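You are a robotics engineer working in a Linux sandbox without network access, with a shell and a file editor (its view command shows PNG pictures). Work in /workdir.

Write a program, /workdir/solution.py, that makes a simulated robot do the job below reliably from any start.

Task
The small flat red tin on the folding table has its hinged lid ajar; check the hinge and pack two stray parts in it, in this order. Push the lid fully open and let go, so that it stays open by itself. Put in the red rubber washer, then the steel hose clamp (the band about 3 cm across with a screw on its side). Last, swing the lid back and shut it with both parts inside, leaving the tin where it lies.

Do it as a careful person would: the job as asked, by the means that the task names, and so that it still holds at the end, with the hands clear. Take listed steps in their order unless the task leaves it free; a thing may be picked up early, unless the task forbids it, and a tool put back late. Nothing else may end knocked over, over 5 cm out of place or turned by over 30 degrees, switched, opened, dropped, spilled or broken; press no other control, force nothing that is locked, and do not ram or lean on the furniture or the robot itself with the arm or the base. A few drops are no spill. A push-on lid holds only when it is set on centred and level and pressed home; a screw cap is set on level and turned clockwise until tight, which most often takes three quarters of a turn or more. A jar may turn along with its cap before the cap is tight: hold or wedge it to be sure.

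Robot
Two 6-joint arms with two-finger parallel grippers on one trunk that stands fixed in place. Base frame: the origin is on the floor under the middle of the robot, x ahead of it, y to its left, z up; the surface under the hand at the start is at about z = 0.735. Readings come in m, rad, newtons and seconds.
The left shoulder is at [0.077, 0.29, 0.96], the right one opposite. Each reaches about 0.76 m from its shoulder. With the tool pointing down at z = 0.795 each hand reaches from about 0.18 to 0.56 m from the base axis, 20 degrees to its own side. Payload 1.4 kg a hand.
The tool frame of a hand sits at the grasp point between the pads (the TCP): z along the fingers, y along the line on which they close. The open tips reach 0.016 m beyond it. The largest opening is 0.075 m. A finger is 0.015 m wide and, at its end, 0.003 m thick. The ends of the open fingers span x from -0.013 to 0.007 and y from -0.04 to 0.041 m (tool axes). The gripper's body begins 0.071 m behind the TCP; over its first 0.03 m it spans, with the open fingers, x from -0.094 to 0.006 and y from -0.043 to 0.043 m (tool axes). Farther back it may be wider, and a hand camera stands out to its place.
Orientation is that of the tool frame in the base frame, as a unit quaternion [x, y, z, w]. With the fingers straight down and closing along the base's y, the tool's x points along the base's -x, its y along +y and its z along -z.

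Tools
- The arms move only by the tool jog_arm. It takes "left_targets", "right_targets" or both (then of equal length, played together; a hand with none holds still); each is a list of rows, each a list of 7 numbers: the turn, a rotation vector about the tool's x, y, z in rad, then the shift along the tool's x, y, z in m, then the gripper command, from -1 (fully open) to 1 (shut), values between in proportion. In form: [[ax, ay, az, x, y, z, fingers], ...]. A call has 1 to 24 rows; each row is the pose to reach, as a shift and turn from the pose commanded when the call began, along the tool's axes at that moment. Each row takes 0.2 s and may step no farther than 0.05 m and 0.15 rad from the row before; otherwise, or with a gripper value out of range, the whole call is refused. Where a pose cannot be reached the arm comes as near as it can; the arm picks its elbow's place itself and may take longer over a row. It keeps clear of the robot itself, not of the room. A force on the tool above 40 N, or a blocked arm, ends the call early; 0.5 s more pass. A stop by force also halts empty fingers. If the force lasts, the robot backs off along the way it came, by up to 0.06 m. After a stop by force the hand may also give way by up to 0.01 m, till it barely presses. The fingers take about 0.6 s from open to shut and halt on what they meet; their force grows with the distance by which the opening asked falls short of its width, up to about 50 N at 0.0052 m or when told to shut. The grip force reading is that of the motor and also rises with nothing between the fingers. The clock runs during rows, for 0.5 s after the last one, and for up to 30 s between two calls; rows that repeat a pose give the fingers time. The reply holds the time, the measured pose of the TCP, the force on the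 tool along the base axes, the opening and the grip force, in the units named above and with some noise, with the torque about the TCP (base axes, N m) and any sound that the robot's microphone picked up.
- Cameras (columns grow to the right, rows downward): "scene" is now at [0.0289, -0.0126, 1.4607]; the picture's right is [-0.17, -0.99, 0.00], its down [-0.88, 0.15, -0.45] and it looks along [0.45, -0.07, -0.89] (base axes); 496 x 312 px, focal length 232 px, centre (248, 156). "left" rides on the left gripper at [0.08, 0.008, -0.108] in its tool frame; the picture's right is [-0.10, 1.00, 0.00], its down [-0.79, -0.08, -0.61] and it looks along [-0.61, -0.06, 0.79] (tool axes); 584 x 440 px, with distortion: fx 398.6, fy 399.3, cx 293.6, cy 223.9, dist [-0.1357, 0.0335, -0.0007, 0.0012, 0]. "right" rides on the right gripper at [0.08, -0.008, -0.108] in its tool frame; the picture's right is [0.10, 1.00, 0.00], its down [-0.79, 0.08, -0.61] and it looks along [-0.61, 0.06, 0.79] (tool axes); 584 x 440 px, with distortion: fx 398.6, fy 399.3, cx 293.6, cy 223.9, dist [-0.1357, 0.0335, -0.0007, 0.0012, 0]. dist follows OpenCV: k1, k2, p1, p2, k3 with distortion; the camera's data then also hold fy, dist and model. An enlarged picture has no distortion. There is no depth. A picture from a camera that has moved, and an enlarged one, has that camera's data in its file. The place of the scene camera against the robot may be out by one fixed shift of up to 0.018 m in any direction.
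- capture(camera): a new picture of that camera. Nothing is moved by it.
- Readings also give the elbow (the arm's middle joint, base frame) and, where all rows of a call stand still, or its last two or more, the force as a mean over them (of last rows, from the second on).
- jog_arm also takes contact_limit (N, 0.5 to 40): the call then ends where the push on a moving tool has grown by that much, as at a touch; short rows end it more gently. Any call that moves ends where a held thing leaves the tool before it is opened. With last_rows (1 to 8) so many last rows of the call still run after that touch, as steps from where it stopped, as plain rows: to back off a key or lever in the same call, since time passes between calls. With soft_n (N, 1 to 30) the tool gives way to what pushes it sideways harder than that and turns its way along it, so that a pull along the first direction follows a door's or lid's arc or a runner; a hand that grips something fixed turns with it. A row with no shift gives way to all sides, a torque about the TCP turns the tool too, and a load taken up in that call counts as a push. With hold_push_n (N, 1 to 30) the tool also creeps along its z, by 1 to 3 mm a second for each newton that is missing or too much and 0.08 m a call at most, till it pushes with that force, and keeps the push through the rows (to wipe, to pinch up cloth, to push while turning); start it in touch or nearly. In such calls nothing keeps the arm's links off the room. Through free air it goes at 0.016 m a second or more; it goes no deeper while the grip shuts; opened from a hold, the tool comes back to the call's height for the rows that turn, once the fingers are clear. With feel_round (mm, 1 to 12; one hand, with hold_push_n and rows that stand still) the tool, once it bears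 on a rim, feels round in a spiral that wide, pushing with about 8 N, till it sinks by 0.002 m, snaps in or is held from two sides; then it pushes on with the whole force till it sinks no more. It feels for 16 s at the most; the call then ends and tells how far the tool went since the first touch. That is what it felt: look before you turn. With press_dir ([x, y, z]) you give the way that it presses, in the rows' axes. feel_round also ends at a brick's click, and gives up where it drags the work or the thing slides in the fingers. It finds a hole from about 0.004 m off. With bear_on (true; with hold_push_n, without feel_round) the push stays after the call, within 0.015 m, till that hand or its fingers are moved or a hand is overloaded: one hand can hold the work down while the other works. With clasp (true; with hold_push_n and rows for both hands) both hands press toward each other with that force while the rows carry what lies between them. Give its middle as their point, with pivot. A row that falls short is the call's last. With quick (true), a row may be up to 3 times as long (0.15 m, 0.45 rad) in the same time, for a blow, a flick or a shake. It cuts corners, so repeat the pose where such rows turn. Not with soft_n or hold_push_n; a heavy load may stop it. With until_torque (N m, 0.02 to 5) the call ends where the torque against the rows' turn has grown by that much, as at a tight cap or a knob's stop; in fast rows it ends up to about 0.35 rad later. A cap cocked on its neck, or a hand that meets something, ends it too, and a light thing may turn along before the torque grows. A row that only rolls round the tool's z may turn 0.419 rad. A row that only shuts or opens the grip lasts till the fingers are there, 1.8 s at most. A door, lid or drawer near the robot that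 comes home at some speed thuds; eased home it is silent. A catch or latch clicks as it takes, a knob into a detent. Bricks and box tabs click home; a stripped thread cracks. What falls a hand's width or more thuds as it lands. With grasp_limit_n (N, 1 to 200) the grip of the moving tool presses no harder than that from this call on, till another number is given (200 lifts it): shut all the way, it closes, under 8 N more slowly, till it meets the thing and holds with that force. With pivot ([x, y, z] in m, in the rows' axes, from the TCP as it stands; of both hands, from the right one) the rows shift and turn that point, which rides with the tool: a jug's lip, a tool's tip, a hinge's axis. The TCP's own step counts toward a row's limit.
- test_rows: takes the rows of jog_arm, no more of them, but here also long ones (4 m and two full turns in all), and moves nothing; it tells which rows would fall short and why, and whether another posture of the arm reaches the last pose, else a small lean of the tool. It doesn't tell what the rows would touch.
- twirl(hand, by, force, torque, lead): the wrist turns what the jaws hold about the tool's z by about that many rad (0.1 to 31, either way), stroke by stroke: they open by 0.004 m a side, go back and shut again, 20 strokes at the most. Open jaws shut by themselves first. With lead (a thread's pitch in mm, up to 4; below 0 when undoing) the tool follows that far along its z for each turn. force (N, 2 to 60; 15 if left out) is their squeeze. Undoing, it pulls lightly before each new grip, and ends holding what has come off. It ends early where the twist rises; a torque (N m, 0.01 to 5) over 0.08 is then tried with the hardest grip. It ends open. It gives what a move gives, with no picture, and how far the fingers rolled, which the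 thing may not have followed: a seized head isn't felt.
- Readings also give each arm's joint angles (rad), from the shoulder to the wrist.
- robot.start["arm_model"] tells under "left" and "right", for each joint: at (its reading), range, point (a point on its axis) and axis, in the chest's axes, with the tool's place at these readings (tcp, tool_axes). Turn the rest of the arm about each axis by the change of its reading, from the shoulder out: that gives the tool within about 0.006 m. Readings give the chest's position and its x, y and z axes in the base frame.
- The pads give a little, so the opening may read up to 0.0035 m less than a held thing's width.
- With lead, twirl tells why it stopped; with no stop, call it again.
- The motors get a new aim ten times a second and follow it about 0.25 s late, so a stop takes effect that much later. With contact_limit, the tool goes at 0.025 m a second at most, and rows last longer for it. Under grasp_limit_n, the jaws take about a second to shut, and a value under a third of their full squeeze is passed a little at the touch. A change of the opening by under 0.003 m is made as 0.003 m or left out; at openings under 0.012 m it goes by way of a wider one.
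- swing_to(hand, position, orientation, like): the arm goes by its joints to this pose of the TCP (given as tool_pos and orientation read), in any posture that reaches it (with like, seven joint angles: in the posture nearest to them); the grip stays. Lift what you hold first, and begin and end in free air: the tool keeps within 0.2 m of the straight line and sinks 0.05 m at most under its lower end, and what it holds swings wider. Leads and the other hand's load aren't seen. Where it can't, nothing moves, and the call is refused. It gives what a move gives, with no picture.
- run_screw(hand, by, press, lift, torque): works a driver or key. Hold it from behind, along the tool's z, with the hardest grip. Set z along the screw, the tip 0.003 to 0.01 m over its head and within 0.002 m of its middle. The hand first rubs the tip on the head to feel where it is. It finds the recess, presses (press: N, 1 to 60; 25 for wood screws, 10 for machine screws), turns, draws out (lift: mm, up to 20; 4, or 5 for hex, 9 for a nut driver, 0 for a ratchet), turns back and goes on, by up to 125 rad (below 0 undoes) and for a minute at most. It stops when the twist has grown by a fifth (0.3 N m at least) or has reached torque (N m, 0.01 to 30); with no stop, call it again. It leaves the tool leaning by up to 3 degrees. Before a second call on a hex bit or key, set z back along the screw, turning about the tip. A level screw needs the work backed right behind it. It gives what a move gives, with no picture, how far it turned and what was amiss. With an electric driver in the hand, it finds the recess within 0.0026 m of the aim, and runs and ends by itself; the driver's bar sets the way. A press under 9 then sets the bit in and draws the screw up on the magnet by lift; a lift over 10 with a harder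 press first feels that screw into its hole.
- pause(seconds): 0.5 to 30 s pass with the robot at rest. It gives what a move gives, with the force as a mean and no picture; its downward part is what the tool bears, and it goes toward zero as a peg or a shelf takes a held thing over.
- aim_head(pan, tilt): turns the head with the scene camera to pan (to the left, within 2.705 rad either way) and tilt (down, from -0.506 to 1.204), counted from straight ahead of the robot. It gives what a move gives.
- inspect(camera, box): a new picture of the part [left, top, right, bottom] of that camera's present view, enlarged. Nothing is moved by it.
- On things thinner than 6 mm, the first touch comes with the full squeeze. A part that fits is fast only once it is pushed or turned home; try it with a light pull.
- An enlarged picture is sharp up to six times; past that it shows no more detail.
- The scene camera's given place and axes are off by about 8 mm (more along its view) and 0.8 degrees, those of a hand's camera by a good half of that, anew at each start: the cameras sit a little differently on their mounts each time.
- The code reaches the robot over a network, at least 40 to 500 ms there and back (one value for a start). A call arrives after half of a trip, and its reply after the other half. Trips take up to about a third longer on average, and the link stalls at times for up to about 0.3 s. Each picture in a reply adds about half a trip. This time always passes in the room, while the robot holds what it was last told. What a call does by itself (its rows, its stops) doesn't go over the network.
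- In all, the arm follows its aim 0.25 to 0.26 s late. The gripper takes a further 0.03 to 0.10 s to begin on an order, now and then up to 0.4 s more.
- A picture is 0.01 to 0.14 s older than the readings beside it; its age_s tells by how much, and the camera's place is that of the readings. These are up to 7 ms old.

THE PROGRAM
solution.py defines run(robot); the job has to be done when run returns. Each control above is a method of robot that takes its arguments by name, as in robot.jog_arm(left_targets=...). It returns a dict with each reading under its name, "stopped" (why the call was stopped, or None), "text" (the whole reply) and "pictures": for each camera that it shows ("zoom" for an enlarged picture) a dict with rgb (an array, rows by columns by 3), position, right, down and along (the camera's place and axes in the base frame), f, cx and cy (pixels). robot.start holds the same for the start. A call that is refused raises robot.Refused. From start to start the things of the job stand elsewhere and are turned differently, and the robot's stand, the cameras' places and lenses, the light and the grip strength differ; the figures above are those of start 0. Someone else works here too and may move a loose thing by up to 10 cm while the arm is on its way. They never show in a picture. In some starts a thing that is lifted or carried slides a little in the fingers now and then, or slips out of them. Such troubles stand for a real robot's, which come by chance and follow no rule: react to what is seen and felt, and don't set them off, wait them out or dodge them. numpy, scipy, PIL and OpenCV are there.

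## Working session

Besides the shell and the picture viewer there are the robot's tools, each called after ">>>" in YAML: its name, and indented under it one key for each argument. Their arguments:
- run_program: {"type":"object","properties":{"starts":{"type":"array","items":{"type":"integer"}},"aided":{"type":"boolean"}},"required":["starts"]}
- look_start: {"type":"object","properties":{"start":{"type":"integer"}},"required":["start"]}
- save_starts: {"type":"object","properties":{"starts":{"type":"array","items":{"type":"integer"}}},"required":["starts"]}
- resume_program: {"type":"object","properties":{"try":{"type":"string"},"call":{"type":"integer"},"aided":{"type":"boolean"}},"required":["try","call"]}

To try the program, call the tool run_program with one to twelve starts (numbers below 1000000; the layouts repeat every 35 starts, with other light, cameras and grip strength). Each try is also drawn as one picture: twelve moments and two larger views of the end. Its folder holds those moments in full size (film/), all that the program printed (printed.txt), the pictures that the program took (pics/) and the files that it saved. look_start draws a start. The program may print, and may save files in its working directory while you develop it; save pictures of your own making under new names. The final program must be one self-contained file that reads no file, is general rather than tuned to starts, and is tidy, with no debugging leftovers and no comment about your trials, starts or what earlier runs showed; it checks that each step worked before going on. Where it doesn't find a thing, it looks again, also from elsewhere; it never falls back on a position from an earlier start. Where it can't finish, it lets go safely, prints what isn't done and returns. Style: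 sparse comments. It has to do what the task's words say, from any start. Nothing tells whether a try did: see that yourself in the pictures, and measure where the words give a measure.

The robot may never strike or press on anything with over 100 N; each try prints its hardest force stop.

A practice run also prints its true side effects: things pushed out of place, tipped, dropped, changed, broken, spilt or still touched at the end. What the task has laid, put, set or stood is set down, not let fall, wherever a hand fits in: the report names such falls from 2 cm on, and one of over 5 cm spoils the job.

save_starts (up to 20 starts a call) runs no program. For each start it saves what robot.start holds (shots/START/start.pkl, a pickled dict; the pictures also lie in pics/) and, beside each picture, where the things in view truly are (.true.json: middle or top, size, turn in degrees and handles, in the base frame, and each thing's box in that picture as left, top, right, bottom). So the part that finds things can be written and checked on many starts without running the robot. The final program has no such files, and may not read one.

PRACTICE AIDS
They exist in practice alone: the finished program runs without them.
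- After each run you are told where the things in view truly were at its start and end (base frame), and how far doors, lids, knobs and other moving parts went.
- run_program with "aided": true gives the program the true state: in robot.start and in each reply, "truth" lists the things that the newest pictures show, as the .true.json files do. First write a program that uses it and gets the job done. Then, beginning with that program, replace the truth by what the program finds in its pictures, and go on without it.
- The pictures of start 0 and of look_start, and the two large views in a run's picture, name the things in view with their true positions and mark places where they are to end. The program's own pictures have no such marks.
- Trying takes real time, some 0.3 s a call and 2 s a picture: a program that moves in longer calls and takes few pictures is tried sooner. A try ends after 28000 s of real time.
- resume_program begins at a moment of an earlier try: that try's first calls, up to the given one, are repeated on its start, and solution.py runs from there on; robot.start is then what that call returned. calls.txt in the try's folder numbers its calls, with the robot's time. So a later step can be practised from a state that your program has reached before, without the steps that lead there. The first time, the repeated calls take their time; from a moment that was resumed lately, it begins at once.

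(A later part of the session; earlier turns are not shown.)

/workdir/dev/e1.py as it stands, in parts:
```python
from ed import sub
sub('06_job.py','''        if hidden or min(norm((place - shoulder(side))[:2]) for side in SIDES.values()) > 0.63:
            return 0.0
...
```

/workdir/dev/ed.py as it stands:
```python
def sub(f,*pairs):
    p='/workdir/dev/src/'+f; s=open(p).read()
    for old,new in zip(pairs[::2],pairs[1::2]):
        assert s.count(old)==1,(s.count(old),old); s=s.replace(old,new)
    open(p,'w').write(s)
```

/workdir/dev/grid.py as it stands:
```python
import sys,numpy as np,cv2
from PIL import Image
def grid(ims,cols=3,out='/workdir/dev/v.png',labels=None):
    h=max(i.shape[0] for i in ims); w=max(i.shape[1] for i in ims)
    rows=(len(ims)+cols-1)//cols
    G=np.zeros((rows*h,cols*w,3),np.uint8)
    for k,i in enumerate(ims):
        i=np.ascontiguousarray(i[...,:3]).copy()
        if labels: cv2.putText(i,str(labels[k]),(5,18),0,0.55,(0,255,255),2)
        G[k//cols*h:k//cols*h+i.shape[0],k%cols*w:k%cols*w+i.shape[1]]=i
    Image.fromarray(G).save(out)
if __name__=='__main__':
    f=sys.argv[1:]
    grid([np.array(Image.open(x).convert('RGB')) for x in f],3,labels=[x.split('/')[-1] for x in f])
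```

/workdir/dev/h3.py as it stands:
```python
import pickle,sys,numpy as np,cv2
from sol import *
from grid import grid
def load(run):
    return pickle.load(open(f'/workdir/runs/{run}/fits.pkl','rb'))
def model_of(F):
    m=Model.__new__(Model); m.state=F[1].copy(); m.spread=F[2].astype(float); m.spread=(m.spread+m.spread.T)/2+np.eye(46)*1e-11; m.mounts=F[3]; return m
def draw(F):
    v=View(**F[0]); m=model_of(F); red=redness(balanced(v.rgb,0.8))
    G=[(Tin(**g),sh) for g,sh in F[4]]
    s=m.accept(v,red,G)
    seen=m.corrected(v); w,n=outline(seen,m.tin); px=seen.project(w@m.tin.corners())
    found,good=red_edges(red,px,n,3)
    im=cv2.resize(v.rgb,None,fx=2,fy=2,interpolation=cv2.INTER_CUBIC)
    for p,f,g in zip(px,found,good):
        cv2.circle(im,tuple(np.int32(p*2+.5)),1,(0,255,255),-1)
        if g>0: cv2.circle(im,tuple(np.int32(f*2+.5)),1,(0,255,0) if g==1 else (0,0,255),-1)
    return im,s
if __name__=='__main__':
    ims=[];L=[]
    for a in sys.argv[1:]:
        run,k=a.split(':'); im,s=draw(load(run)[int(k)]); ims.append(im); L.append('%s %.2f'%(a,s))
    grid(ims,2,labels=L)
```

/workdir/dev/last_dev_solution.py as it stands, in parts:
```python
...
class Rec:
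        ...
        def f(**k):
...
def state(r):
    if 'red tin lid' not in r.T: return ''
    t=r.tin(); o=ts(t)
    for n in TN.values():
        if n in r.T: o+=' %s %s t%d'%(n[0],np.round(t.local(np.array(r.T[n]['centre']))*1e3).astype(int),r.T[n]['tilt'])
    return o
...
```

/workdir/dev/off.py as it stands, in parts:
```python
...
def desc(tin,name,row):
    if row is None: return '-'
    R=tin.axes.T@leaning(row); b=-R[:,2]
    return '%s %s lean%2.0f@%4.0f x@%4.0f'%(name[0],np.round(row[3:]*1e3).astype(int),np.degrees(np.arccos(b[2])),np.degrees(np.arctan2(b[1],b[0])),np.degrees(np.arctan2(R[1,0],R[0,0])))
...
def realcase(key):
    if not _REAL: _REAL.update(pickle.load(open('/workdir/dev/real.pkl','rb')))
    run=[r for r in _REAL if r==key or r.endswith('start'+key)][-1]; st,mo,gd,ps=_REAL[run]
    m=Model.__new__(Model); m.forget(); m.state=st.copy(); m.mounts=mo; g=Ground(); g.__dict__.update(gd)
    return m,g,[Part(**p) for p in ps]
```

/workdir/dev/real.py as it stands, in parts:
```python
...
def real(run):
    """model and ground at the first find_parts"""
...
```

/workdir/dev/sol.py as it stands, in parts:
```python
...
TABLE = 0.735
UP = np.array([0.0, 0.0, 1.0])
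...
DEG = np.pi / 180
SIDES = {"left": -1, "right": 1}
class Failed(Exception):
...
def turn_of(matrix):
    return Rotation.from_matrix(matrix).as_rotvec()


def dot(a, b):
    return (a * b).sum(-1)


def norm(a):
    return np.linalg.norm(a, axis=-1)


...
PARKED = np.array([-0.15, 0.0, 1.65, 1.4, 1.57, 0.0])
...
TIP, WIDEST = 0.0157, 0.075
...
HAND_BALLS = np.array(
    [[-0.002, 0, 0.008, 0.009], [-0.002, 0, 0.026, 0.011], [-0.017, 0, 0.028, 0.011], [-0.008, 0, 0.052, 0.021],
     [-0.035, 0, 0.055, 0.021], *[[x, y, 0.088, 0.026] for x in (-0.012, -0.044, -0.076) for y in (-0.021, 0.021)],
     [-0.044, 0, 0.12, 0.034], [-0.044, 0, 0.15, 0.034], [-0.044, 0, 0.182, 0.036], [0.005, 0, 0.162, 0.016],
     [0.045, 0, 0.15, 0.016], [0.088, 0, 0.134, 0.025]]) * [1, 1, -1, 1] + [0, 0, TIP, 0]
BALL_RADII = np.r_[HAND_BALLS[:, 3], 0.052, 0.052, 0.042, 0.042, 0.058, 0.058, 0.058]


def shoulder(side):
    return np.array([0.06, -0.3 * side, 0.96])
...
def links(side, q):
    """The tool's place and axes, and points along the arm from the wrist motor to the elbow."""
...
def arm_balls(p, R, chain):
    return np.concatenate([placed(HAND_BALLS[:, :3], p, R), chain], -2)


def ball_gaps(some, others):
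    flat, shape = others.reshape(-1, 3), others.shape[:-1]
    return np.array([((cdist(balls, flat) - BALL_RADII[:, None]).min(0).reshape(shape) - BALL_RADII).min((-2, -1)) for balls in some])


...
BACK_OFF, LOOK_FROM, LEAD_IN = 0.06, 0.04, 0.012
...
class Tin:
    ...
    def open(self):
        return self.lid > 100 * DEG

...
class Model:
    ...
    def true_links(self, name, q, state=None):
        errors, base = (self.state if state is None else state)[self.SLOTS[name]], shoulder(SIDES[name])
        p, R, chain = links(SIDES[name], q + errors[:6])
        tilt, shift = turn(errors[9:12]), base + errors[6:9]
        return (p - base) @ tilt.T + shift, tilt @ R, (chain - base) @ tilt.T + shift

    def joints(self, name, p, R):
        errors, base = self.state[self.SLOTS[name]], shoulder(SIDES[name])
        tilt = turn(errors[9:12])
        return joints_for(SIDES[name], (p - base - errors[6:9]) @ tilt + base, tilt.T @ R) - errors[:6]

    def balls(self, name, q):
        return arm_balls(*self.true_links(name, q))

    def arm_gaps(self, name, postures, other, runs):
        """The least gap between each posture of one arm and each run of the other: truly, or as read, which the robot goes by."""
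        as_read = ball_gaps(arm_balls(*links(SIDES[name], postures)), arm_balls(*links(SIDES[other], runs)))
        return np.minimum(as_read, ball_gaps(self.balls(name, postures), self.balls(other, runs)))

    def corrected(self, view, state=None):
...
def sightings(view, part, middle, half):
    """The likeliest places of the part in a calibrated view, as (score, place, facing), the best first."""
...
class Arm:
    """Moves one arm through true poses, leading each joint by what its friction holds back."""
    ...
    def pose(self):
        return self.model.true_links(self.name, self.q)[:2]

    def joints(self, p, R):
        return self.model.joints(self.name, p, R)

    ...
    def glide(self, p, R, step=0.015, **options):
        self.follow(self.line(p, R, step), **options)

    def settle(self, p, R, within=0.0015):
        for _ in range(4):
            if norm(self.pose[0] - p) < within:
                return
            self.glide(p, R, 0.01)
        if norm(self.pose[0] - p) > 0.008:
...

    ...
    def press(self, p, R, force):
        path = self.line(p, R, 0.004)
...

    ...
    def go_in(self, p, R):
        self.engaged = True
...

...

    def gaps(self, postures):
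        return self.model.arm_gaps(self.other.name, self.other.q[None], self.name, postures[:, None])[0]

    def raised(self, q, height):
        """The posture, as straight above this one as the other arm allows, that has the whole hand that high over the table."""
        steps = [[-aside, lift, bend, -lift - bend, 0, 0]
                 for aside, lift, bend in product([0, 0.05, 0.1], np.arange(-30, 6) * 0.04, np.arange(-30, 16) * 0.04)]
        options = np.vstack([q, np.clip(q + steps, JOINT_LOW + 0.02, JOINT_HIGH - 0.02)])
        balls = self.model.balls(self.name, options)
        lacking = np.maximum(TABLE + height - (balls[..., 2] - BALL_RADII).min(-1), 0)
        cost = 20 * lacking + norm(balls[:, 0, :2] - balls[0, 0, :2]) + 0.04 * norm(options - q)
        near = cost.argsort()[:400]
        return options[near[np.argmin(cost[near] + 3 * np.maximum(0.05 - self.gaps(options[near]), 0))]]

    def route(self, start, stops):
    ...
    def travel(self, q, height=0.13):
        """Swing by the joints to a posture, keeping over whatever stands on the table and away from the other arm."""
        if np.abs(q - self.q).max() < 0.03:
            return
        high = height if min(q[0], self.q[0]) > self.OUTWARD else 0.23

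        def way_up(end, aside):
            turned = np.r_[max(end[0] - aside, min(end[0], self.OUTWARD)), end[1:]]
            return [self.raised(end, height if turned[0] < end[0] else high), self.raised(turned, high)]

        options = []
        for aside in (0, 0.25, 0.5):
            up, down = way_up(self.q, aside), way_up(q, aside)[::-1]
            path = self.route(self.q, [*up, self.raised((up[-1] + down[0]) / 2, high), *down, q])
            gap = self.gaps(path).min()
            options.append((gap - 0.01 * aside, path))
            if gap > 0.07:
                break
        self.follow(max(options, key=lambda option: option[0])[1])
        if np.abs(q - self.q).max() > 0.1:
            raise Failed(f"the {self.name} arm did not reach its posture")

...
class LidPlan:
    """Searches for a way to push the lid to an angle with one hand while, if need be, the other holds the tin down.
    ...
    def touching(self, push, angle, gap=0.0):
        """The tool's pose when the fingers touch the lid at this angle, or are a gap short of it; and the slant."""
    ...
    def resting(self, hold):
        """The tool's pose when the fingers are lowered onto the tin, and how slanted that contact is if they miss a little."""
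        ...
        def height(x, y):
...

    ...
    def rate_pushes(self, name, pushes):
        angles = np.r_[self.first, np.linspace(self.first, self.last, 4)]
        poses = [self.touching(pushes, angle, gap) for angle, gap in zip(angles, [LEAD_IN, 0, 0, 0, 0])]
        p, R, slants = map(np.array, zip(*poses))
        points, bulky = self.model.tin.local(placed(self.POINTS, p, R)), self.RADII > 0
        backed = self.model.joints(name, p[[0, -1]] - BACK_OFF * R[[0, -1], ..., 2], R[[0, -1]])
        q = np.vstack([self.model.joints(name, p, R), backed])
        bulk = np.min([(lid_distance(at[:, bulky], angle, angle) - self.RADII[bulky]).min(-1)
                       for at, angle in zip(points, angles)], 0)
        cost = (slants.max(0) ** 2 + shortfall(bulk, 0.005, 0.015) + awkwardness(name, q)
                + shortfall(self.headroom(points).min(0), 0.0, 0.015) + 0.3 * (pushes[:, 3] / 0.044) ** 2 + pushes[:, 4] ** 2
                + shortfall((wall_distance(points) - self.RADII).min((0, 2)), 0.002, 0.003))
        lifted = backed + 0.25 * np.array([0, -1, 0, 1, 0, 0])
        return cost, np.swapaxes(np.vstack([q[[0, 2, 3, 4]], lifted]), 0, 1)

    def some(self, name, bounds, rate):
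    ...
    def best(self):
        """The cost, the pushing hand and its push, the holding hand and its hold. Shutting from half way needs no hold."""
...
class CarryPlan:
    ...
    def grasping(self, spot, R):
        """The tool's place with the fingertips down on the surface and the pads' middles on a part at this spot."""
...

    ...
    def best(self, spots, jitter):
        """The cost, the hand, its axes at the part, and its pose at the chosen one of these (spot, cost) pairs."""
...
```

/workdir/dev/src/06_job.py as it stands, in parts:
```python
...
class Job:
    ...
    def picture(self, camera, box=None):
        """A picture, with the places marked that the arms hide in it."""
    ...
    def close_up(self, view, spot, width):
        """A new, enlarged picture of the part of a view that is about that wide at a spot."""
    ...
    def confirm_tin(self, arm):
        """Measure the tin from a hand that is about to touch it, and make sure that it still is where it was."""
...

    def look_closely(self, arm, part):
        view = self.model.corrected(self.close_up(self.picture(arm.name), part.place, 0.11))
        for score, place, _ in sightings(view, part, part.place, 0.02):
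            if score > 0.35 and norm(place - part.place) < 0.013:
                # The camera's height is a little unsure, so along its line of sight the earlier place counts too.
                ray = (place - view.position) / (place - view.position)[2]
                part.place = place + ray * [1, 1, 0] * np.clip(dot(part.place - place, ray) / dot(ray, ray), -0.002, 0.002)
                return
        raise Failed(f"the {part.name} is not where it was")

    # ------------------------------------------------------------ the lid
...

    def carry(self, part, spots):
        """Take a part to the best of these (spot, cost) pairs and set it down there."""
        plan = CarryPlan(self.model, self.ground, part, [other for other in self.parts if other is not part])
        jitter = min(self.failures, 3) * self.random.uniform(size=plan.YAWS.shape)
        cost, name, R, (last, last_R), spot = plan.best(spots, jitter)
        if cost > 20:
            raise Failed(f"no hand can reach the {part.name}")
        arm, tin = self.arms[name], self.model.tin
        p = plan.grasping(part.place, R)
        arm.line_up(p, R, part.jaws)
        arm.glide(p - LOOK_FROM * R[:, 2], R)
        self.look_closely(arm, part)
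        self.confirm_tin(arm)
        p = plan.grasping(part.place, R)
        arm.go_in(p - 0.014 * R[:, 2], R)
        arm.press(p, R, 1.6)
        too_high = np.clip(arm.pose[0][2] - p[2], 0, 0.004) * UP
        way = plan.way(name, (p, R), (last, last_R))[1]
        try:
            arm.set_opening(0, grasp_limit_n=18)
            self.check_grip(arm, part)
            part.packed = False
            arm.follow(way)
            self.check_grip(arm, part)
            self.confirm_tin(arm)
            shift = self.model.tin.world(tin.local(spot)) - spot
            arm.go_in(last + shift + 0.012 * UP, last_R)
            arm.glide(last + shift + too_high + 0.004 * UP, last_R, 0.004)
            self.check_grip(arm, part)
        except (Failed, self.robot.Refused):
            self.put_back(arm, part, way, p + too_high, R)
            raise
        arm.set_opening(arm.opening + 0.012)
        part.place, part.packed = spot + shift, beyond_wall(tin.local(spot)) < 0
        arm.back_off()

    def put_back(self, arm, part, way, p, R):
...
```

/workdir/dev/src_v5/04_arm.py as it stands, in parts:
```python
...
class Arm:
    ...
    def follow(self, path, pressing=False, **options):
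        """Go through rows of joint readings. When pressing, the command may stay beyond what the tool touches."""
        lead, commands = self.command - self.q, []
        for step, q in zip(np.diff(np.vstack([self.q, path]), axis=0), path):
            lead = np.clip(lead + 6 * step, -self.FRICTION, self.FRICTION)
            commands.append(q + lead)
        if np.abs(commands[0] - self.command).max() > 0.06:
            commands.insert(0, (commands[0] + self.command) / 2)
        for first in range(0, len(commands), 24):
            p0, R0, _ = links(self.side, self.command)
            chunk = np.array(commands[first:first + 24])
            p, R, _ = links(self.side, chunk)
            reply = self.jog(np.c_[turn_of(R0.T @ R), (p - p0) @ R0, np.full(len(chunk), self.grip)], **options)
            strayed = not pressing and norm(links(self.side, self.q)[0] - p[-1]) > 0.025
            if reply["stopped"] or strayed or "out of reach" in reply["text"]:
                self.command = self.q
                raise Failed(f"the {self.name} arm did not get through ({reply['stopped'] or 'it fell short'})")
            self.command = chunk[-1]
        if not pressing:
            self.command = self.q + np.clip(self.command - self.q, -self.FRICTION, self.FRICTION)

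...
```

```bash
cd /workdir/dev; cp -r src src_v6; cat ed.py; python - <<'E'
from ed import sub
sub('04_arm.py','''    def gaps(self, postures):
        return self.model.arm_gaps(self.other.name, self.other.q[None], self.name, postures[:, None])[0]
''','''    def gaps(self, runs):
        return self.model.arm_gaps(self.other.name, self.other.q[None], self.name, runs)[0]
''','''        return options[near[np.argmin(cost[near] + 3 * np.maximum(0.05 - self.gaps(options[near]), 0))]]
''','''        gaps = self.gaps(np.linspace(q, options[near], 7, axis=1)[:, 1:])
        return options[near[np.argmin(cost[near] + 4 * np.maximum(0.05 - gaps, 0))]]
''','''            turned = np.r_[max(end[0] - aside, min(end[0], self.OUTWARD)), end[1:]]
            return [self.raised(end, height if turned[0] < end[0] else high), self.raised(turned, high)]
''','''            if not aside or end[0] < self.OUTWARD:
                return [self.raised(end, high)]
            low = self.raised(end, height)
            return [low, self.raised(np.r_[max(low[0] - aside, self.OUTWARD), low[1:]], high)]
''','''            gap = self.gaps(path).min()
            options.append((gap - 0.01 * aside, path))
            if gap > 0.07:
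                break
        self.follow(max(options, key=lambda option: option[0])[1])
''','''            options.append((self.gaps(path[None])[0] - 0.01 * aside, path))
            if options[-1][0] > 0.06:
                break
        gap, path = max(options, key=lambda option: option[0])
        if gap < 0.008 and q is not PARKED:
            raise Failed(f"the {self.other.name} arm is in the other's way")
        self.follow(path)
''')
sub('02_model.py','''        as_read = ball_gaps(arm_balls(*links(SIDES[name], postures)), arm_balls(*links(SIDES[other], runs)))
        return np.minimum(as_read, ball_gaps(self.balls(name, postures), self.balls(other, runs)))
''','''        as_read = ball_gaps(arm_balls(*links(SIDES[name], postures)), arm_balls(*links(SIDES[other], runs)), GUARD_RADII)
        return np.minimum(as_read, ball_gaps(self.balls(name, postures), self.balls(other, runs), BALL_RADII))
''')
sub('01_geometry.py','''def ball_gaps(some, others):
    flat, shape = others.reshape(-1, 3), others.shape[:-1]
    return np.array([((cdist(balls, flat) - BALL_RADII[:, None]).min(0).reshape(shape) - BALL_RADII).min((-2, -1)) for balls in some])
''','''def ball_gaps(some, others, radii):
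    flat, shape = others.reshape(-1, 3), others.shape[:-1]
    return np.array([((cdist(balls, flat) - radii[:, None]).min(0).reshape(shape) - radii).min((-2, -1)) for balls in some])
''','''0.042, 0.042, 0.058, 0.058, 0.058]
''','''0.042, 0.042, 0.058, 0.058, 0.058]
# The robot keeps a wider berth round its wrist motors.
GUARD_RADII = BALL_RADII + 0.02 * (np.arange(len(BALL_RADII)) == len(HAND_BALLS))
''')
sub('05_plan.py','''        lifted = backed + 0.25 * np.array([0, -1, 0, 1, 0, 0])
        return cost, np.swapaxes(np.vstack([q[[0, 2, 3, 4]], lifted]), 0, 1)
''','''        lifted = [backed + lift * np.array([0, -1, 0, 1, 0, 0]) for lift in (0.12, 0.28)]
        return cost, np.swapaxes(np.vstack([q[[0, 2, 3, 4]], *lifted]), 0, 1)
''')
E
python build.py; cat > t21.py <<'E'
import numpy; numpy.set_printoptions(linewidth=250,precision=2,suppress=True)
import pickle,numpy as np,glob,time,sys
from sol import *
from h3 import load,model_of
def arms(mod,n,q,qo):
    o='left' if n=='right' else 'right'
    A=Arm.__new__(Arm); B=Arm.__new__(Arm); A.model=B.model=mod; A.name=n; A.side=SIDES[n]; A.q=q; A.other=B; B.other=A; B.name=o; B.side=SIDES[o]; B.q=qo
    return A
def plan_route(A,q):
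    out=[]; q0=A.q
    def follow(p): out.append(p); A.q=p[-1]
    A.follow=follow
    try: A.travel(q)
    except Failed as e: A.q=q0; return None
    A.q=q0
    return out[0] if out else None
if __name__=='__main__':
  for r in sys.argv[1:]:
    M=pickle.load(open(f'/workdir/runs/{r}/moves.pkl','rb')); last={}; mod=model_of(load(r)[-1])
    for m in M:
        n=m['name']; o='left' if n=='right' else 'right'
        if o in last and m['who'][-1]=='travel' and m['call']<82+1000*('150' not in r):
            A=arms(mod,n,m['q0'],last[o]); g0=A.gaps(m['path'][None])[0]
            if g0<0.04:
                q=m['path'][-1]; q=PARKED if np.allclose(q,PARKED) else q
                t=time.time(); p=plan_route(A,q)
                if p is None: print(r,m['call'],n,'was %.0f REFUSED'%(g0*1e3)); continue
                g=A.gaps(p[:,None]); low=(mod.balls(n,p)[...,2]-BALL_RADII).min(1)-TABLE; sl=slice(0,10) if q is PARKED else slice(-10,None)
                print(r,m['call'],n,'was %.0f now %.0f start %.0f'%(g0*1e3,g.min()*1e3,A.gaps(A.q[None,None])[0]*1e3),len(p),'%.1fs'%(time.time()-t),np.round(low[sl]*100).astype(int),np.round(g[sl]*1e3).astype(int))
        last[n]=m['q']
E
python t21.py 031_start150 024_start36 026_start20 027_start55
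```

```text
def sub(f,*pairs):
    p='/workdir/dev/src/'+f; s=open(p).read()
    for old,new in zip(pairs[::2],pairs[1::2]):
        assert s.count(old)==1,(s.count(old),old); s=s.replace(old,new)
    open(p,'w').write(s)
031_start150 49 right was -20 now 20 start 375 27 0.2s [23 23 23 21 19 17 16 14 11  9] [86 74 65 49 37 32 25 23 20 24]
031_start150 51 right was 1 now -0 start -1 23 0.2s [26 26 26 26 26 26 26 26 26 26] [  0   7  19  34  52  70  88 107 127 148]
031_start150 74 right was -23 now 20 start 371 25 0.2s [24 24 23 21 19 17 15 13 11  9] [78 64 53 38 29 26 21 23 20 23]
031_start150 75 right was -17 now -9 start -7 21 0.3s [24 24 24 25 25 25 25 25 25 26] [ -9  -3  11  29  49  68  89 112 135 159]
031_start150 78 right was -5 now -3 start -2 21 0.2s [25 25 25 25 25 26 26 26 26 26] [ -3   4  17  36  57  76  97 120 144 168]
031_start150 79 right was -9 now -0 start -1 20 0.2s [27 27 27 27 27 27 27 27 27 27] [  0   7  21  40  61  82 103 125 148 172]
031_start150 80 left was -15 now -2 start -1 18 0.2s [ 5  8 11 13 16 19 21 24 24 24] [-2 -1  2  7 14 23 30 38 47 56]
031_start150 81 right was -9 now -4 start -5 21 0.2s [27 27 27 27 27 27 27 27 27 27] [ -4   5  20  40  56  76  98 121 145 164]
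024_start36 48 left was -17 now 24 start 257 23 0.2s [23 23 21 19 17 15 13 11  9  7] [42 32 25 24 30 37 46 39 39 44]
024_start36 49 left was 15 now 10 start 1 26 0.3s [26 29 31 34 36 39 41 42 42 42] [ 10  16  17  23  36  55  75  93 113 134]
024_start36 70 left was -12 now 25 start 254 23 0.2s [23 23 21 19 17 15 13 11  9  7] [44 35 28 25 27 39 52 45 44 48]
024_start36 71 left was 16 now 12 start 3 26 0.2s [26 29 31 34 36 39 41 42 42 42] [ 12  17  16  22  36  54  72  90 111 132]
024_start36 91 left was 17 now 43 start 343 23 0.2s [24 24 22 19 17 15 13 11  9  7] [84 72 59 54 55 56 61 52 45 43]
024_start36 127 left was 4 now 42 start 325 28 0.2s [24 24 22 20 18 16 14 12 10  8] [77 73 60 53 52 48 50 45 43 42]
024_start36 128 left was 13 now 13 start 11 24 0.3s [22 23 23 23 23 23 24 24 24 24] [13 16 14 17 25 35 44 56 70 87]
024_start36 151 left was 8 now 44 start 330 28 0.3s [24 24 22 20 18 16 14 12 10  8] [74 68 57 51 51 49 53 46 44 47]
026_start20 68 right was 0 now 38 start 341 27 0.2s [24 24 22 20 18 16 14 12 10  7] [73 67 54 46 44 45 47 40 38 42]
026_start20 69 right was 15 now 15 start 6 21 0.2s [20 21 22 24 24 24 24 24 24 24] [ 15  31  51  73  92 111 130 149 168 184]
026_start20 87 right was -5 now 33 start 353 26 0.2s [23 23 21 19 17 15 13 11  9  7] [79 71 58 50 47 43 45 37 33 36]
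026_start20 88 right was 14 now 14 start 1 20 0.2s [20 21 22 23 23 24 24 24 24 24] [ 14  31  52  76  96 116 135 155 175 194]
026_start20 108 left was 28 now 28 start 195 21 0.2s [33 30 27 25 22 19 16 13 11  8] [104 103 105 106  98  88  76  61  44  28]
027_start55 44 right was 11 now 47 start 337 27 0.2s [24 24 22 19 17 15 13 11 10  7] [69 63 53 50 53 58 66 54 47 47]
027_start55 45 right was 26 now 26 start 15 21 0.2s [24 24 24 24 24 24 24 24 24 25] [ 26  34  43  55  69  85 102 119 137 156]
027_start55 64 right was 7 now 28 start 341 27 0.2s [24 22 20 18 17 15 13 11  9  7] [72 60 53 49 47 45 48 35 28 29]
027_start55 65 right was 12 now 16 start 7 20 0.2s [19 21 22 23 23 23 24 24 24 24] [ 16  31  50  73  91 110 130 149 168 187]
027_start55 84 left was 23 now 23 start 200 24 0.2s [33 30 27 24 22 19 16 14 11  8] [90 90 92 93 87 80 67 57 39 23]
```

```bash
cd /workdir/dev; cat > t22.py <<'E'
import numpy; numpy.set_printoptions(linewidth=250,precision=1,suppress=True)
import pickle,numpy as np,glob,time,sys
from sol import *
from h3 import load,model_of
for r in sorted(glob.glob('/workdir/runs/031_*')):
    r=r.split('/')[-1]; M=pickle.load(open(f'/workdir/runs/{r}/moves.pkl','rb')); mod=model_of(load(r)[-1])
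    for i,m in enumerate(M):
        if m['pressing'] and 'carry' in m['who']:
            n=m['name']; T=lambda q: mod.true_links(n,q)[:2]
            aim,R=T(m['path'][-4]); f=np.cross(R[:,1],UP); f*=np.sign(f@R[:,0]); F=np.array([f,R[:,1],UP])
            lean=np.degrees(np.arcsin(R[:,2]@f)); eye=aim+R@(mod.mounts[n][0]-LOOK_FROM*UP); ray=(aim+TIP*R[:,2]-eye); ray/=ray[2]
            tipm=lambda q:(T(q)[0]+TIP*T(q)[1][:,2]-aim-TIP*R[:,2])
            print(r[-3:],m['call'],n[0],'lean %3.0f'%lean,'ray',F@ray,'before',F@(T(m['q0'])[0]-aim+0.014*R[:,2])*1e3,'miss',F@(T(m['q'])[0]-aim)*1e3,'tip',F@tipm(m['q'])*1e3,'cmd',F@(T(m['c'])[0]-aim)*1e3,'F',np.array(m['F']))
E
python t22.py
```

```text
140 48 l lean -20 ray [1.  0.1 1. ] before [ 1.3 -0.1 -0.1] miss [ 3.9 -2.2 -1. ] tip [ 4.1 -2.3 -1. ] cmd [ 11.4  -4.4 -11.9] F [-2.7  2.   2.2]
140 110 l lean -20 ray [1.  0.1 1. ] before [-0.8 -0.8  0.3] miss [ 1.2 -2.9 -1. ] tip [ 1.4 -3.  -1. ] cmd [  3.7 -10.3 -12.4] F [2.8 0.7 5. ]
140 134 l lean -30 ray [1.5 0.1 1. ] before [-0.6  0.5  0.1] miss [ 1.9 -1.1 -0.7] tip [ 1.9 -1.1 -0.8] cmd [ 13.9  -1.7 -11.5] F [0.4 0.  3.6]
141 78 l lean -10 ray [0.7 0.1 1. ] before [-1.   0.5  0.1] miss [2.  0.5 0. ] tip [2.1 0.6 0. ] cmd [10.1  1.3 -5.4] F [-2.7  1.3  5.7]
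141 105 l lean -10 ray [0.7 0.1 1. ] before [ 0.1 -0.7 -0.6] miss [0.5 0.5 0.6] tip [0.5 0.5 0.5] cmd [ 8.1  7.  -6.5] F [ 1.9 -0.3  4.4]
142 48 l lean  -0 ray [0.5 0.  1. ] before [ 0.7  1.  -1.5] miss [-1.5  0.5  0.1] tip [-1.5  0.5  0.1] cmd [ -0.1   6.9 -11.5] F [-0.7 -0.5  3. ]
142 113 r lean -10 ray [ 0.7 -0.1  1. ] before [-0.5  0.1  0.8] miss [-2.8 -1.5  2.5] tip [-2.9 -1.6  2.6] cmd [ -0.2   8.4 -11. ] F [-1.1 -1.3  6.3]
142 144 r lean -20 ray [ 1.  -0.1  1. ] before [ 0.   0.9 -0.4] miss [-0.7  2.   2.7] tip [-0.7  2.   2.7] cmd [  4.2   9.9 -14.3] F [5.  4.3 4. ]
143 48 l lean -10 ray [0.7 0.1 1. ] before [ 0.1 -0.9  0.4] miss [ 0.8  2.1 -0.8] tip [ 0.9  2.1 -0.8] cmd [  4.7   5.8 -10.1] F [ 1.6 -0.9  1.6]
143 106 l lean -20 ray [1.  0.1 1. ] before [-0.3  1.   0.2] miss [-0.7 -0.5 -0. ] tip [-0.7 -0.6 -0. ] cmd [ 9.1 -6.4 -8. ] F [-0.8 -0.6  3.9]
143 137 r lean -10 ray [ 0.7 -0.   1. ] before [ 0.4 -0.3 -1.3] miss [0.4 3.  1.8] tip [0.4 3.1 1.8] cmd [ -3.2   7.7 -11.9] F [1.3 0.6 5.2]
144 93 r lean  -0 ray [ 0.5 -0.   1. ] before [ 0.5  0.6 -0.2] miss [-1.4  0.2  1.4] tip [-1.4  0.2  1.4] cmd [ -2.6   8.1 -10.1] F [2.2 2.  3.9]
144 121 l lean -10 ray [0.7 0.1 1. ] before [ 0.7  0.7 -0.4] miss [-1.4 -0.  -0.5] tip [-1.4  0.  -0.5] cmd [ 3.   5.1 -6. ] F [ 0.  -1.5  6.7]
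145 79 l lean -30 ray [1.5 0.1 1. ] before [-0.3 -0.4 -1.3] miss [-0.  -2.5 -0.7] tip [ 0.  -2.7 -0.7] cmd [  5.7  -9.9 -12.6] F [-1.1  0.9  2.5]
145 106 l lean -30 ray [1.5 0.1 1. ] before [-0.   0.1  0.4] miss [ 2.6  0.7 -1.6] tip [ 2.7  0.7 -1.7] cmd [12.8  1.2 -9.1] F [-0.4 -0.2  3.9]
146 83 r lean -10 ray [ 0.7 -0.1  1. ] before [-0.6  0.6 -1.1] miss [-2.3 -0.3  1.9] tip [-2.3 -0.3  1.9] cmd [ 4.4  9.9 -8.4] F [2.1 1.8 5.8]
146 111 r lean -10 ray [ 0.7 -0.1  1. ] before [ 1.7  0.4 -0.8] miss [-0.5  2.5  2.3] tip [-0.5  2.5  2.3] cmd [  9.7   4.4 -10. ] F [0.2 1.3 3.1]
147 87 r lean  -0 ray [ 0.5 -0.1  1. ] before [-0.8 -0.1  0.2] miss [-0.2  1.9  0.8] tip [-0.3  2.   0.8] cmd [ -1.3  10.6 -12.6] F [-3.4 -4.3  5.1]
147 115 l lean -10 ray [0.7 0.1 1. ] before [-0.1 -0.1 -1.1] miss [-1.6 -1.1  1. ] tip [-1.7 -1.2  1. ] cmd [  3.4   6.2 -10.5] F [ 1.9 -2.6  3.7]
148 80 l lean -20 ray [1.  0.1 1. ] before [-1.   0.2 -0.5] miss [ 3.6 -2.8 -2.4] tip [ 3.9 -2.9 -2.4] cmd [ 7.8 -7.5 -5.7] F [-2.  -0.1  1.9]
148 108 l lean -20 ray [1.  0.1 1. ] before [ 0.2 -0.5 -0.8] miss [-0.5 -0.6 -0.1] tip [-0.5 -0.6 -0.1] cmd [  0.5  -8.9 -10.3] F [ 3.6 -0.9  3.5]
149 79 r lean -20 ray [ 1.  -0.1  1. ] before [-0.4 -0.3  0.3] miss [ 0.2 -1.1  4.6] tip [ 0.3 -1.2  4.6] cmd [  8.1   7.7 -14.3] F [2.8 1.6 5.9]
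149 110 r lean -10 ray [ 0.7 -0.1  1. ] before [ 0.7  1.7 -3.2] miss [0.5 2.5 5.8] tip [0.6 2.5 5.8] cmd [ -3.4   6.5 -12.8] F [3.5 4.  6.6]
151 80 l lean  -0 ray [0.5 0.  1. ] before [-0.3 -0.7 -1.1] miss [-2.   0.1  1.5] tip [-2.   0.2  1.5] cmd [-0.9 -8.8 -6. ] F [-0.3  0.8  6.9]
151 117 l lean -20 ray [1.  0.1 1. ] before [ 0.  -0.6 -0.6] miss [ 1.3 -1.4  0.9] tip [ 1.3 -1.5  0.8] cmd [11.3 -4.5 -8.7] F [-0.7 -0.1  5.4]
```

```bash
cd /workdir/dev; grep -v -e '^   fit' -e '^  found' ../runs/031_start140/log.txt | cut -c1-200 | sed -n 1,60p
```

```text
check t=29 call 18 (0.5053 -0.0123 yaw -4.2 lid 44.4) TRUE (0.5090 -0.0130 yaw -4.0 lid 44.7) n [ -1 132   3] t0 h [-58  70   4] t0
check t=52 call 30 (0.5053 -0.0108 yaw -4.1 lid 44.2) TRUE (0.5090 -0.0130 yaw -4.0 lid 44.7) n [ -1 132   3] t0 h [-58  70   4] t0
check t=52 call 31 (0.5053 -0.0109 yaw -4.1 lid 44.2) TRUE (0.5090 -0.0130 yaw -4.0 lid 44.7) n [ -1 132   3] t0 h [-58  70   4] t0
carry hose clamp c1.9 left z [ 0.22 -0.26 -0.94] y [0.77 0.64 0.  ] [0.77 0.64 0.  ] to [-120.   75.    0.]
  grip left (0.047,) 0.0471 0.1
  close look hose clamp [(np.float64(0.76), [-1.5, 0.0]), (np.float64(0.54), [-5.0, 6.0])]
  settle left 43 [[1.4, -0.8, 0.5], [1.7, -0.9, -0.8], [0.4, -1.4, -0.6], [1.1, -1.1, 0.5], [-0.8, 1.0, -0.1]]
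  press left 1.6 [-4.2  1.6 -1. ] (0.5090 -0.0130 yaw -4.0 lid 44.7) n [ -1 132   3] t0 h [-58  70   4] t0
  grip left (0,) 0.0231 14.8
  grip left (0.0351,) 0.0351 0.0
check t=89 call 60 (0.5045 -0.0112 yaw -4.1 lid 44.3) TRUE (0.5090 -0.0130 yaw -4.0 lid 44.7) n [ -1 132   3] t0 h [-115   72    4] t0
lidplan 44->130 c3.8 P r [-6 39] lean19@-118 x@ 132 H l [-53 -34] lean48@ 171 x@  81
  grip left (0,) 0.0 5.8
  press left 4.5 [-1.1 -0.2 -2.5] (0.5090 -0.0130 yaw -4.0 lid 44.7) n [ -1 132   3] t0 h [-115   72    4] t0
  grip right (0,) 0.0 34.9
  settle right 77 [[-3.7, -1.0, -4.2], [-1.7, 0.0, -1.9], [1.9, 0.2, 1.2], [2.4, 0.9, 0.9], [0.1, -0.4, -0.6]]
check t=166 call 93 (0.5042 -0.0106 yaw -4.1 lid 129.7) TRUE (0.5090 -0.0130 yaw -4.0 lid 130.0) n [ -1 132   3] t0 h [-115   72    4] t0
check t=166 call 94 (0.5043 -0.0108 yaw -4.1 lid 129.7) TRUE (0.5090 -0.0130 yaw -4.0 lid 130.0) n [ -1 132   3] t0 h [-115   72    4] t0
carry washer c1.5 left z [-0.   -0.34 -0.94] y [ 1. -0.  0.] [ 0.98 -0.17  0.  ] to [-24.   2.   4.]
  grip left (0.039,) 0.039 0.1
  close look washer [(np.float32(0.93), [-0.5, 2.0])]
  press left 1.6 [-2.9  1.2 -1. ] (0.5090 -0.0130 yaw -4.0 lid 130.0) n [ -1 132   3] t0 h [-115   72    4] t0
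  grip left (0,) 0.0189 14.7
  >> tin moved [ 6. -1.  0.] call 117 ['pack', 'carry', 'g', 'set_opening', 'jog']
  grip left (0.0309,) 0.0309 0.1
check t=206 call 121 (0.5084 -0.0112 yaw -3.7 lid 129.8) TRUE (0.5150 -0.0140 yaw -4.0 lid 130.0) n [-31   3   7] t0 h [-121   73    4] t0
carry hose clamp c1.8 left z [ 0.38 -0.32 -0.87] y [0.64 0.77 0.  ] [0.94 0.34 0.  ] to [24. -8.  4.]
  grip left (0.047,) 0.0468 0.0
  close look hose clamp [(np.float64(0.76), [-2.5, 0.0]), (np.float64(0.73), [-3.0, 0.0])]
  press left 1.6 [-2.2  0.4 -0.7] (0.5150 -0.0140 yaw -4.0 lid 130.0) n [-31   3   7] t0 h [-121   73    4] t0
  grip left (0,) 0.0231 15.5
  settle left 138 [[0.8, -1.3, 2.5], [-0.5, 1.7, -3.5], [0.1, -0.0, -2.6], [-0.6, -0.0, -2.5], [-0.6, 1.5, -2.5]]
  grip left (0.0351,) 0.0351 0.0
check t=244 call 147 (0.5097 -0.0116 yaw -3.6 lid 129.6) TRUE (0.5150 -0.0140 yaw -4.0 lid 130.0) n [-31   3   7] t0 h [24 -5  8] t0
lidplan 130->55 c0.7 P l [-13   0] lean39@  82 x@-104 H r [-40 -19] lean35@-133 x@ 165
  grip right (0,) 0.0 34.9
  press right 4.5 [-0.1 -1.6 -1.5] (0.5150 -0.0140 yaw -4.0 lid 130.0) n [-31   3   7] t0 h [24 -5  8] t0
  grip left (0,) 0.0 8.1
check t=310 call 178 (0.5099 -0.0120 yaw -3.8 lid 56.0) TRUE (0.5150 -0.0140 yaw -4.0 lid 56.4) n [-31   3   7] t0 h [24 -5  8] t0
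check t=312 call 183 (0.5066 -0.0105 yaw -3.6 lid 7.3) TRUE (0.5150 -0.0140 yaw -4.0 lid 56.4) n [-31   3   7] t0 h [24 -5  8] t0
lidplan 7->0 c0.0 P l [0 0] lean35@-180 x@-129 H -
  grip left (0,) 0.0 7.5
  >> tin moved [21.  22.  -4.6] call 187 ['go_in', 'glide', 'follow', 'follow', 'jog']
  settle left 187 [[-1.7, 3.8, -3.4], [3.4, -1.8, 2.5], [3.3, -1.0, 1.8], [-2.2, 1.8, -4.1], [-2.3, 1.4, -3.2]]
  !! call 193 heard: thud
  press left 4.0 [-3.8  2.6 -4.9] (0.5360 0.0090 yaw -9.7 lid -0.0) n [-32   3   7] t0 h [23 -7  8] t0
check t=340 call 197 (0.5250 0.0024 yaw -9.7 lid 19.7) TRUE (0.5350 0.0090 yaw -9.7 lid -0.0) n [-31   3   7] t0 h [24 -7  8] t0
check t=340 call 198 (0.5308 0.0079 yaw -9.6 lid 10.1) TRUE (0.5350 0.0090 yaw -9.7 lid -0.0) n [-31   3   7] t0 h [24 -7  8] t0
lidplan 10->0 c0.0 P l [0 0] lean27@ 156 x@  70 H -
  grip left (0,) 0.0 7.4
  press left 4.0 [-0.6 -0.5 -2.4] (0.5360 0.0090 yaw -9.7 lid -0.0) n [-32   3   7] t0 h [23 -7  8] t0
check t=369 call 212 (0.5325 0.0096 yaw -9.6 lid 9.8) TRUE (0.5360 0.0090 yaw -9.7 lid -0.0) n [-32   3   7] t0 h [24 -7  8] t0
FAILED 212 Failed('the lid did not move') [('step', 1373), ('swing_lid', 1287)] (0.5360 0.0090 yaw -9.7 lid -0.0) n [-32   3   7] t0 h [24 -7  8] t0
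check t=370 call 217 (0.5328 0.0101 yaw -9.6 lid 9.9) TRUE (0.5360 0.0090 yaw -9.7 lid -0.0) n [-32   3   7] t0 h [24 -7  8] t0
lidplan 10->0 c0.0 P r [0 0] lean28@-153 x@ -53 H -
  grip right (0,) 0.0 34.7
  press right 4.0 [ 0.6  3.8 -0.5] (0.5360 0.0090 yaw -9.7 lid -0.0) n [-32   3   7] t0 h [24 -7  8] t0
check t=400 call 234 (0.5332 0.0099 yaw -9.5 lid 9.9) TRUE (0.5360 0.0090 yaw -9.7 lid -0.0) n [-32   3   7] t0 h [24 -7  8] t0
FAILED 234 Failed('the lid did not move') [('step', 1373), ('swing_lid', 1287)] (0.5360 0.0090 yaw -9.7 lid -0.0) n [-32   3   7] t0 h [24 -7  8] t0
check t=400 call 235 (0.5331 0.0098 yaw -9.5 lid 9.9) TRUE (0.5360 0.0090 yaw -9.7 lid -0.0) n [-32   3   7] t0 h [24 -7  8] t0
```

```bash
cd /workdir/dev; python - <<'E'
from ed import sub
sub('06_job.py','''    def look_closely(self, arm, part):
        view = self.model.corrected(self.close_up(self.picture(arm.name), part.place, 0.11))
        for score, place, _ in sightings(view, part, part.place, 0.02):
            if score > 0.35 and norm(place - part.place) < 0.013:
                # The camera's height is a little unsure, so along its line of sight the earlier place counts too.
                ray = (place - view.position) / (place - view.position)[2]
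                part.place = place + ray * [1, 1, 0] * np.clip(dot(part.place - place, ray) / dot(ray, ray), -0.002, 0.002)
                return
        raise Failed(f"the {part.name} is not where it was")
''','''    def look_closely(self, arm, part):
        """Find the part from a hand above it, and give the line of sight, scaled to a unit of height."""
        view = self.model.corrected(self.close_up(self.picture(arm.name), part.place, 0.11))
        for score, place, _ in sightings(view, part, part.place, 0.02):
            if score > 0.35 and norm(place - part.place) < 0.014:
                part.place = place
                return (place - view.position) / (place - view.position)[2]
        raise Failed(f"the {part.name} is not where it was")
''','''    def carry(self, part, spots):
''','''    def straddle(self, arm, p, R, sight):
        """Set the open fingers down round a part. The height at which they land corrects its place along the line of sight."""
        arm.go_in(p - 0.014 * R[:, 2], R)
        aim = p
        for tries_left in (2, 1, 0):
            arm.press(aim, R, 1.6)
            aim = p + sight * np.clip(arm.pose[0][2] - p[2], -0.005, 0.007)
            if not tries_left or abs(dot(arm.pose[0] - aim, np.cross(R[:, 1], UP))) < 0.0025:
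                return aim
            arm.glide(arm.pose[0] + 0.005 * UP, R, 0.003)
            arm.settle(aim + 0.005 * UP, R)

    def carry(self, part, spots):
''','''        self.look_closely(arm, part)
        self.confirm_tin(arm)
        p = plan.grasping(part.place, R)
        arm.go_in(p - 0.014 * R[:, 2], R)
        arm.press(p, R, 1.6)
        too_high = np.clip(arm.pose[0][2] - p[2], 0, 0.004) * UP
        way = plan.way(name, (p, R), (last, last_R))[1]
''','''        sight = self.look_closely(arm, part)
        self.confirm_tin(arm)
        seen = plan.grasping(part.place, R)
        p = self.straddle(arm, seen, R, sight)
        last = last + max(p[2] - seen[2], 0) * UP
        way = plan.way(name, (p, R), (last, last_R))[1]
''','''            arm.glide(last + shift + too_high + 0.004 * UP, last_R, 0.004)
''','''            arm.glide(last + shift + 0.005 * UP, last_R, 0.004)
''','''            self.put_back(arm, part, way, p + too_high, R)
''','''            self.put_back(arm, part, way, p, R)
''')
E
python build.py; grep -n "steps farther" ../runs/*/log.txt | cut -c1-330
```

```text
../runs/024_start52/log.txt:73:FAILED 157 Refused('row 1 steps farther than a row can; nothing moved') [('step', 1295), ('swing_lid', 1207), ('push_lid', 1196), ('glide', 708), ('follow', 1425), ('follow', 691), ('jog', 677), ('f', 1343), ('call', 67), ('_answer', 53)] (0.4640 -0.0410 yaw 10.4 lid -0.0) n [-22   1   7] t0 h [ 25
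../runs/031_start140/log.txt:192:FAILED 337 Refused('row 1 steps farther than a row can; nothing moved') [('step', 1373), ('swing_lid', 1282), ('push_lid', 1271), ('glide', 738), ('follow', 1503), ('follow', 721), ('jog', 704), ('f', 1421), ('call', 67), ('_answer', 53)] (0.5350 0.0090 yaw -9.7 lid -0.0) n [-31   3   7] t0 h [25
../runs/031_start140/log.txt:211:FAILED 371 Refused('row 1 steps farther than a row can; nothing moved') [('step', 1373), ('swing_lid', 1282), ('push_lid', 1271), ('glide', 738), ('follow', 1503), ('follow', 721), ('jog', 704), ('f', 1421), ('call', 67), ('_answer', 53)] (0.5350 0.0090 yaw -9.7 lid -0.0) n [-31   3   7] t0 h [25
```

```bash
cd /workdir/dev; python - <<'E'
import numpy; numpy.set_printoptions(linewidth=250,precision=3,suppress=True)
import pickle
from sol import *
for r,c in (('031_start140',337),('031_start140',371),('024_start52',157)):
    M=pickle.load(open(f'/workdir/runs/{r}/moves.pkl','rb'))
    m=[m for m in M if m['call']==c][-1]; s=SIDES[m['name']]
    print(m['who'],'q0',m['q0'],'c0-q0',m['c0']-m['q0'],'p0-q0',m['path'][0]-m['q0'])
    a,b=links(s,m['c0']),links(s,m['path'][0]); print(norm(a[0]-b[0]),norm(turn_of(a[1].T@b[1])))
E
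```

```text
['step', 'step', 'swing_lid', 'push_lid', 'glide'] q0 [0.571 0.888 1.459 0.232 1.751 0.899] c0-q0 [-0.003  0.038  0.019  0.056  0.002 -0.007] p0-q0 [ 0.    -0.011 -0.005  0.016  0.002  0.001]
0.04560764453796552 0.11444462547804055
['step', 'step', 'swing_lid', 'push_lid', 'glide'] q0 [ 0.57   0.933  1.351  0.411  1.333 -1.362] c0-q0 [-0.004  0.038  0.02   0.052 -0.002  0.   ] p0-q0 [-0.    -0.01  -0.005  0.016  0.    -0.003]
0.044969727276587164 0.1105650566783641
['step', 'step', 'swing_lid', 'push_lid', 'glide'] q0 [0.693 0.81  1.657 0.14  1.707 1.622] c0-q0 [-0.001  0.038  0.021  0.053  0.011 -0.008] p0-q0 [ 0.    -0.012 -0.003  0.012  0.     0.002]
0.04730590941861229 0.11729270205392474
```

```bash
cd /workdir/dev; python - <<'E'
from ed import sub
sub('04_arm.py','''        if np.abs(commands[0] - self.command).max() > 0.06:
            commands.insert(0, (commands[0] + self.command) / 2)
''','''        commands[:1] = np.linspace(self.command, commands[0], int(np.abs(commands[0] - self.command).max() / 0.03) + 2)[1:]
''')
sub('04_arm.py','''raise Failed(f"the {self.other.name} arm is in the other's way")''','''raise Failed(f"the {self.name} arm cannot pass the other one")''')
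E
python build.py hook.py; python - <<'E'
import sys; sys.path.insert(0,'/workdir/dev')
import pickle,glob
from real import *
R=pickle.load(open('real.pkl','rb'))
for run in ['031_start150','027_start55']:
    m,g,ps=real(run); R[run]=(m.state,m.mounts,g.__dict__,[p.__dict__ for p in ps])
pickle.dump(R,open('real.pkl','wb')); print(list(R))
E
cat t11.py | head -30
```

```text
['022_start48', '023_start10', '023_start12', '023_start13', '023_start2', '023_start27', '023_start6', '023_start8', '023_start9', '024_start11', '024_start14', '024_start15', '024_start16', '024_start18', '024_start35', '024_start36', '024_start38', '024_start39', '024_start40', '024_start42', '024_start52', '025_start19', '025_start24', '025_start25', '025_start26', '025_start29', '025_start30', '025_start36', '025_start73', '031_start150', '027_start55']
from off import *
import sol, inspect as I
_sf=sol.shortfall
def explain(P,pn,pu,hn,h):
    out=[]
    def sf(v,a,b):
        r=_sf(v,a,b)
        if np.max(r)>0.08: out.append('%s(%.3f/%g)=%.1f'%(I.stack()[1].function[-5:],np.ravel(v)[0],b,np.max(r)))
        return r
    sol.shortfall=sf
    pc,mv=P.rate_pushes(pn,pu[None]); out.append('push %.1f'%pc[0]); hc,stl=P.rate_holds(hn,h[None]); out.append('slant %.2f hold %.1f'%(P.resting(h)[2],hc[0]))
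    sol.shortfall=_sf
    a,b=P.model.balls(hn,stl)[0],P.model.balls(pn,mv)[0]; d=norm(b[:,:,None]-a)-BALL_RADII[:,None]-BALL_RADII
    out.append('gap %.0f %s'%(d.min()*1e3,tuple(map(int,np.unravel_index(d.argmin(),d.shape)))))
    return ' '.join(out)
if __name__=='__main__':
  for s in map(int,sys.argv[1:]):
    st,m,T=layout(s); m.state[45]=44*DEG; P=LidPlan(m,Prior(m.tin),[],130*DEG,np.random.default_rng(0)); t=time.time(); c,pn,pu,hn,h=P.best()
    print(s,'c%.1f'%c,desc(m.tin,pn,pu),'H',desc(m.tin,hn,h),explain(P,pn,pu,hn,h),'%.0fs'%(time.time()-t),flush=True)
```

```bash
cd /workdir/dev; cat > t23.py <<'E'
from off import *
from t21 import arms,plan_route
import os
for key in sys.argv[1:]:
    m,g,ps=realcase(key)
    for first,last in ((None,130),(130,55)):
        if first: m.state[45]=first*DEG
        P=LidPlan(m,g,[],last*DEG,np.random.default_rng(int(os.environ.get('S',0)))); t=time.time(); c,pn,pu,hn,h=P.best()
        qh=m.joints(hn,*P.resting(h)[:2]); p,R,_=P.touching(pu,P.first,LEAD_IN); q=m.joints(pn,p-BACK_OFF*R[:,2],R)
        A=arms(m,pn,PARKED.copy(),qh); a=plan_route(A,q); gi=A.gaps(a[None])[0]*1e3 if a is not None else -99
        p,R,_=P.touching(pu,P.last,0.016); A.q=m.joints(pn,p-BACK_OFF*R[:,2],R); b=plan_route(A,PARKED); go=A.gaps(b[None])[0]*1e3
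        print(key,last,'c%.1f'%c,desc(m.tin,pn,pu),'H',desc(m.tin,hn,h),'in %.0f out %.0f'%(gi,go),'%.0fs'%(time.time()-t),flush=True)
E
export OMP_NUM_THREADS=1; (python t23.py 150 55 36 26 > o1.txt &  python t23.py 10 73 52 35 > o2.txt; wait); cat o1.txt o2.txt
```

```text
150 130 c2.2 r [ -7 148] lean28@ -17 x@  58 H l [-52 -32] lean39@-160 x@ -70 in 46 out 97 15s
150 55 c0.1 r [-10   4] lean40@  78 x@ -18 H l [-19 -11] lean41@-105 x@ -10 in 156 out 105 14s
55 130 c2.6 l [-6  0] lean32@-121 x@  44 H r [ 45 -36] lean38@  -3 x@  87 in 49 out 75 15s
55 55 c1.1 r [19  0] lean44@  74 x@  -6 H l [-16 -12] lean42@-110 x@ -12 in 143 out 95 15s
36 130 c2.9 r [22  0] lean23@ -70 x@ 132 H l [-22 -37] lean34@ 178 x@  86 in 53 out 66 17s
36 55 c0.1 l [-2 13] lean35@  89 x@-112 H r [ 11 -13] lean37@ -80 x@-174 in 150 out 95 17s
26 130 c7.1 r [20 20] lean36@ -59 x@-174 H l [-59 -16] lean36@ 154 x@  94 in 71 out 63 54s
26 55 c2.2 l [-21   0] lean40@  56 x@-108 H r [-58 -20] lean26@-144 x@ -53 in 102 out 59 20s
10 130 c2.3 r [ -6 247] lean12@  -3 x@  89 H l [-50 -34] lean41@-153 x@ -63 in 38 out 111 15s
10 55 c0.1 r [-7 14] lean40@  78 x@ -16 H l [-17 -13] lean39@-109 x@ -10 in 154 out 104 14s
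73 130 c7.6 r [23  0] lean39@ -55 x@-166 H l [-58 -16] lean42@ 144 x@  96 in 101 out 68 45s
73 55 c3.1 l [-28   7] lean41@  51 x@ -98 H r [-61 -18] lean23@-119 x@ -29 in 113 out 65 16s
52 130 c2.4 r [-9  0] lean20@ -86 x@ 137 H l [-54 -36] lean40@ 171 x@  81 in 41 out 70 16s
52 55 c0.7 l [-17   4] lean45@  57 x@-110 H r [ 13 -17] lean29@ -95 x@ 179 in 136 out 76 16s
35 130 c4.9 r [9 0] lean47@ -86 x@-178 H l [-56 -34] lean55@ 164 x@  74 in 70 out 54 62s
35 55 c1.2 l [-27  72] lean35@  79 x@ -95 H r [-45 -32] lean41@-158 x@ -67 in 109 out 76 20s
```

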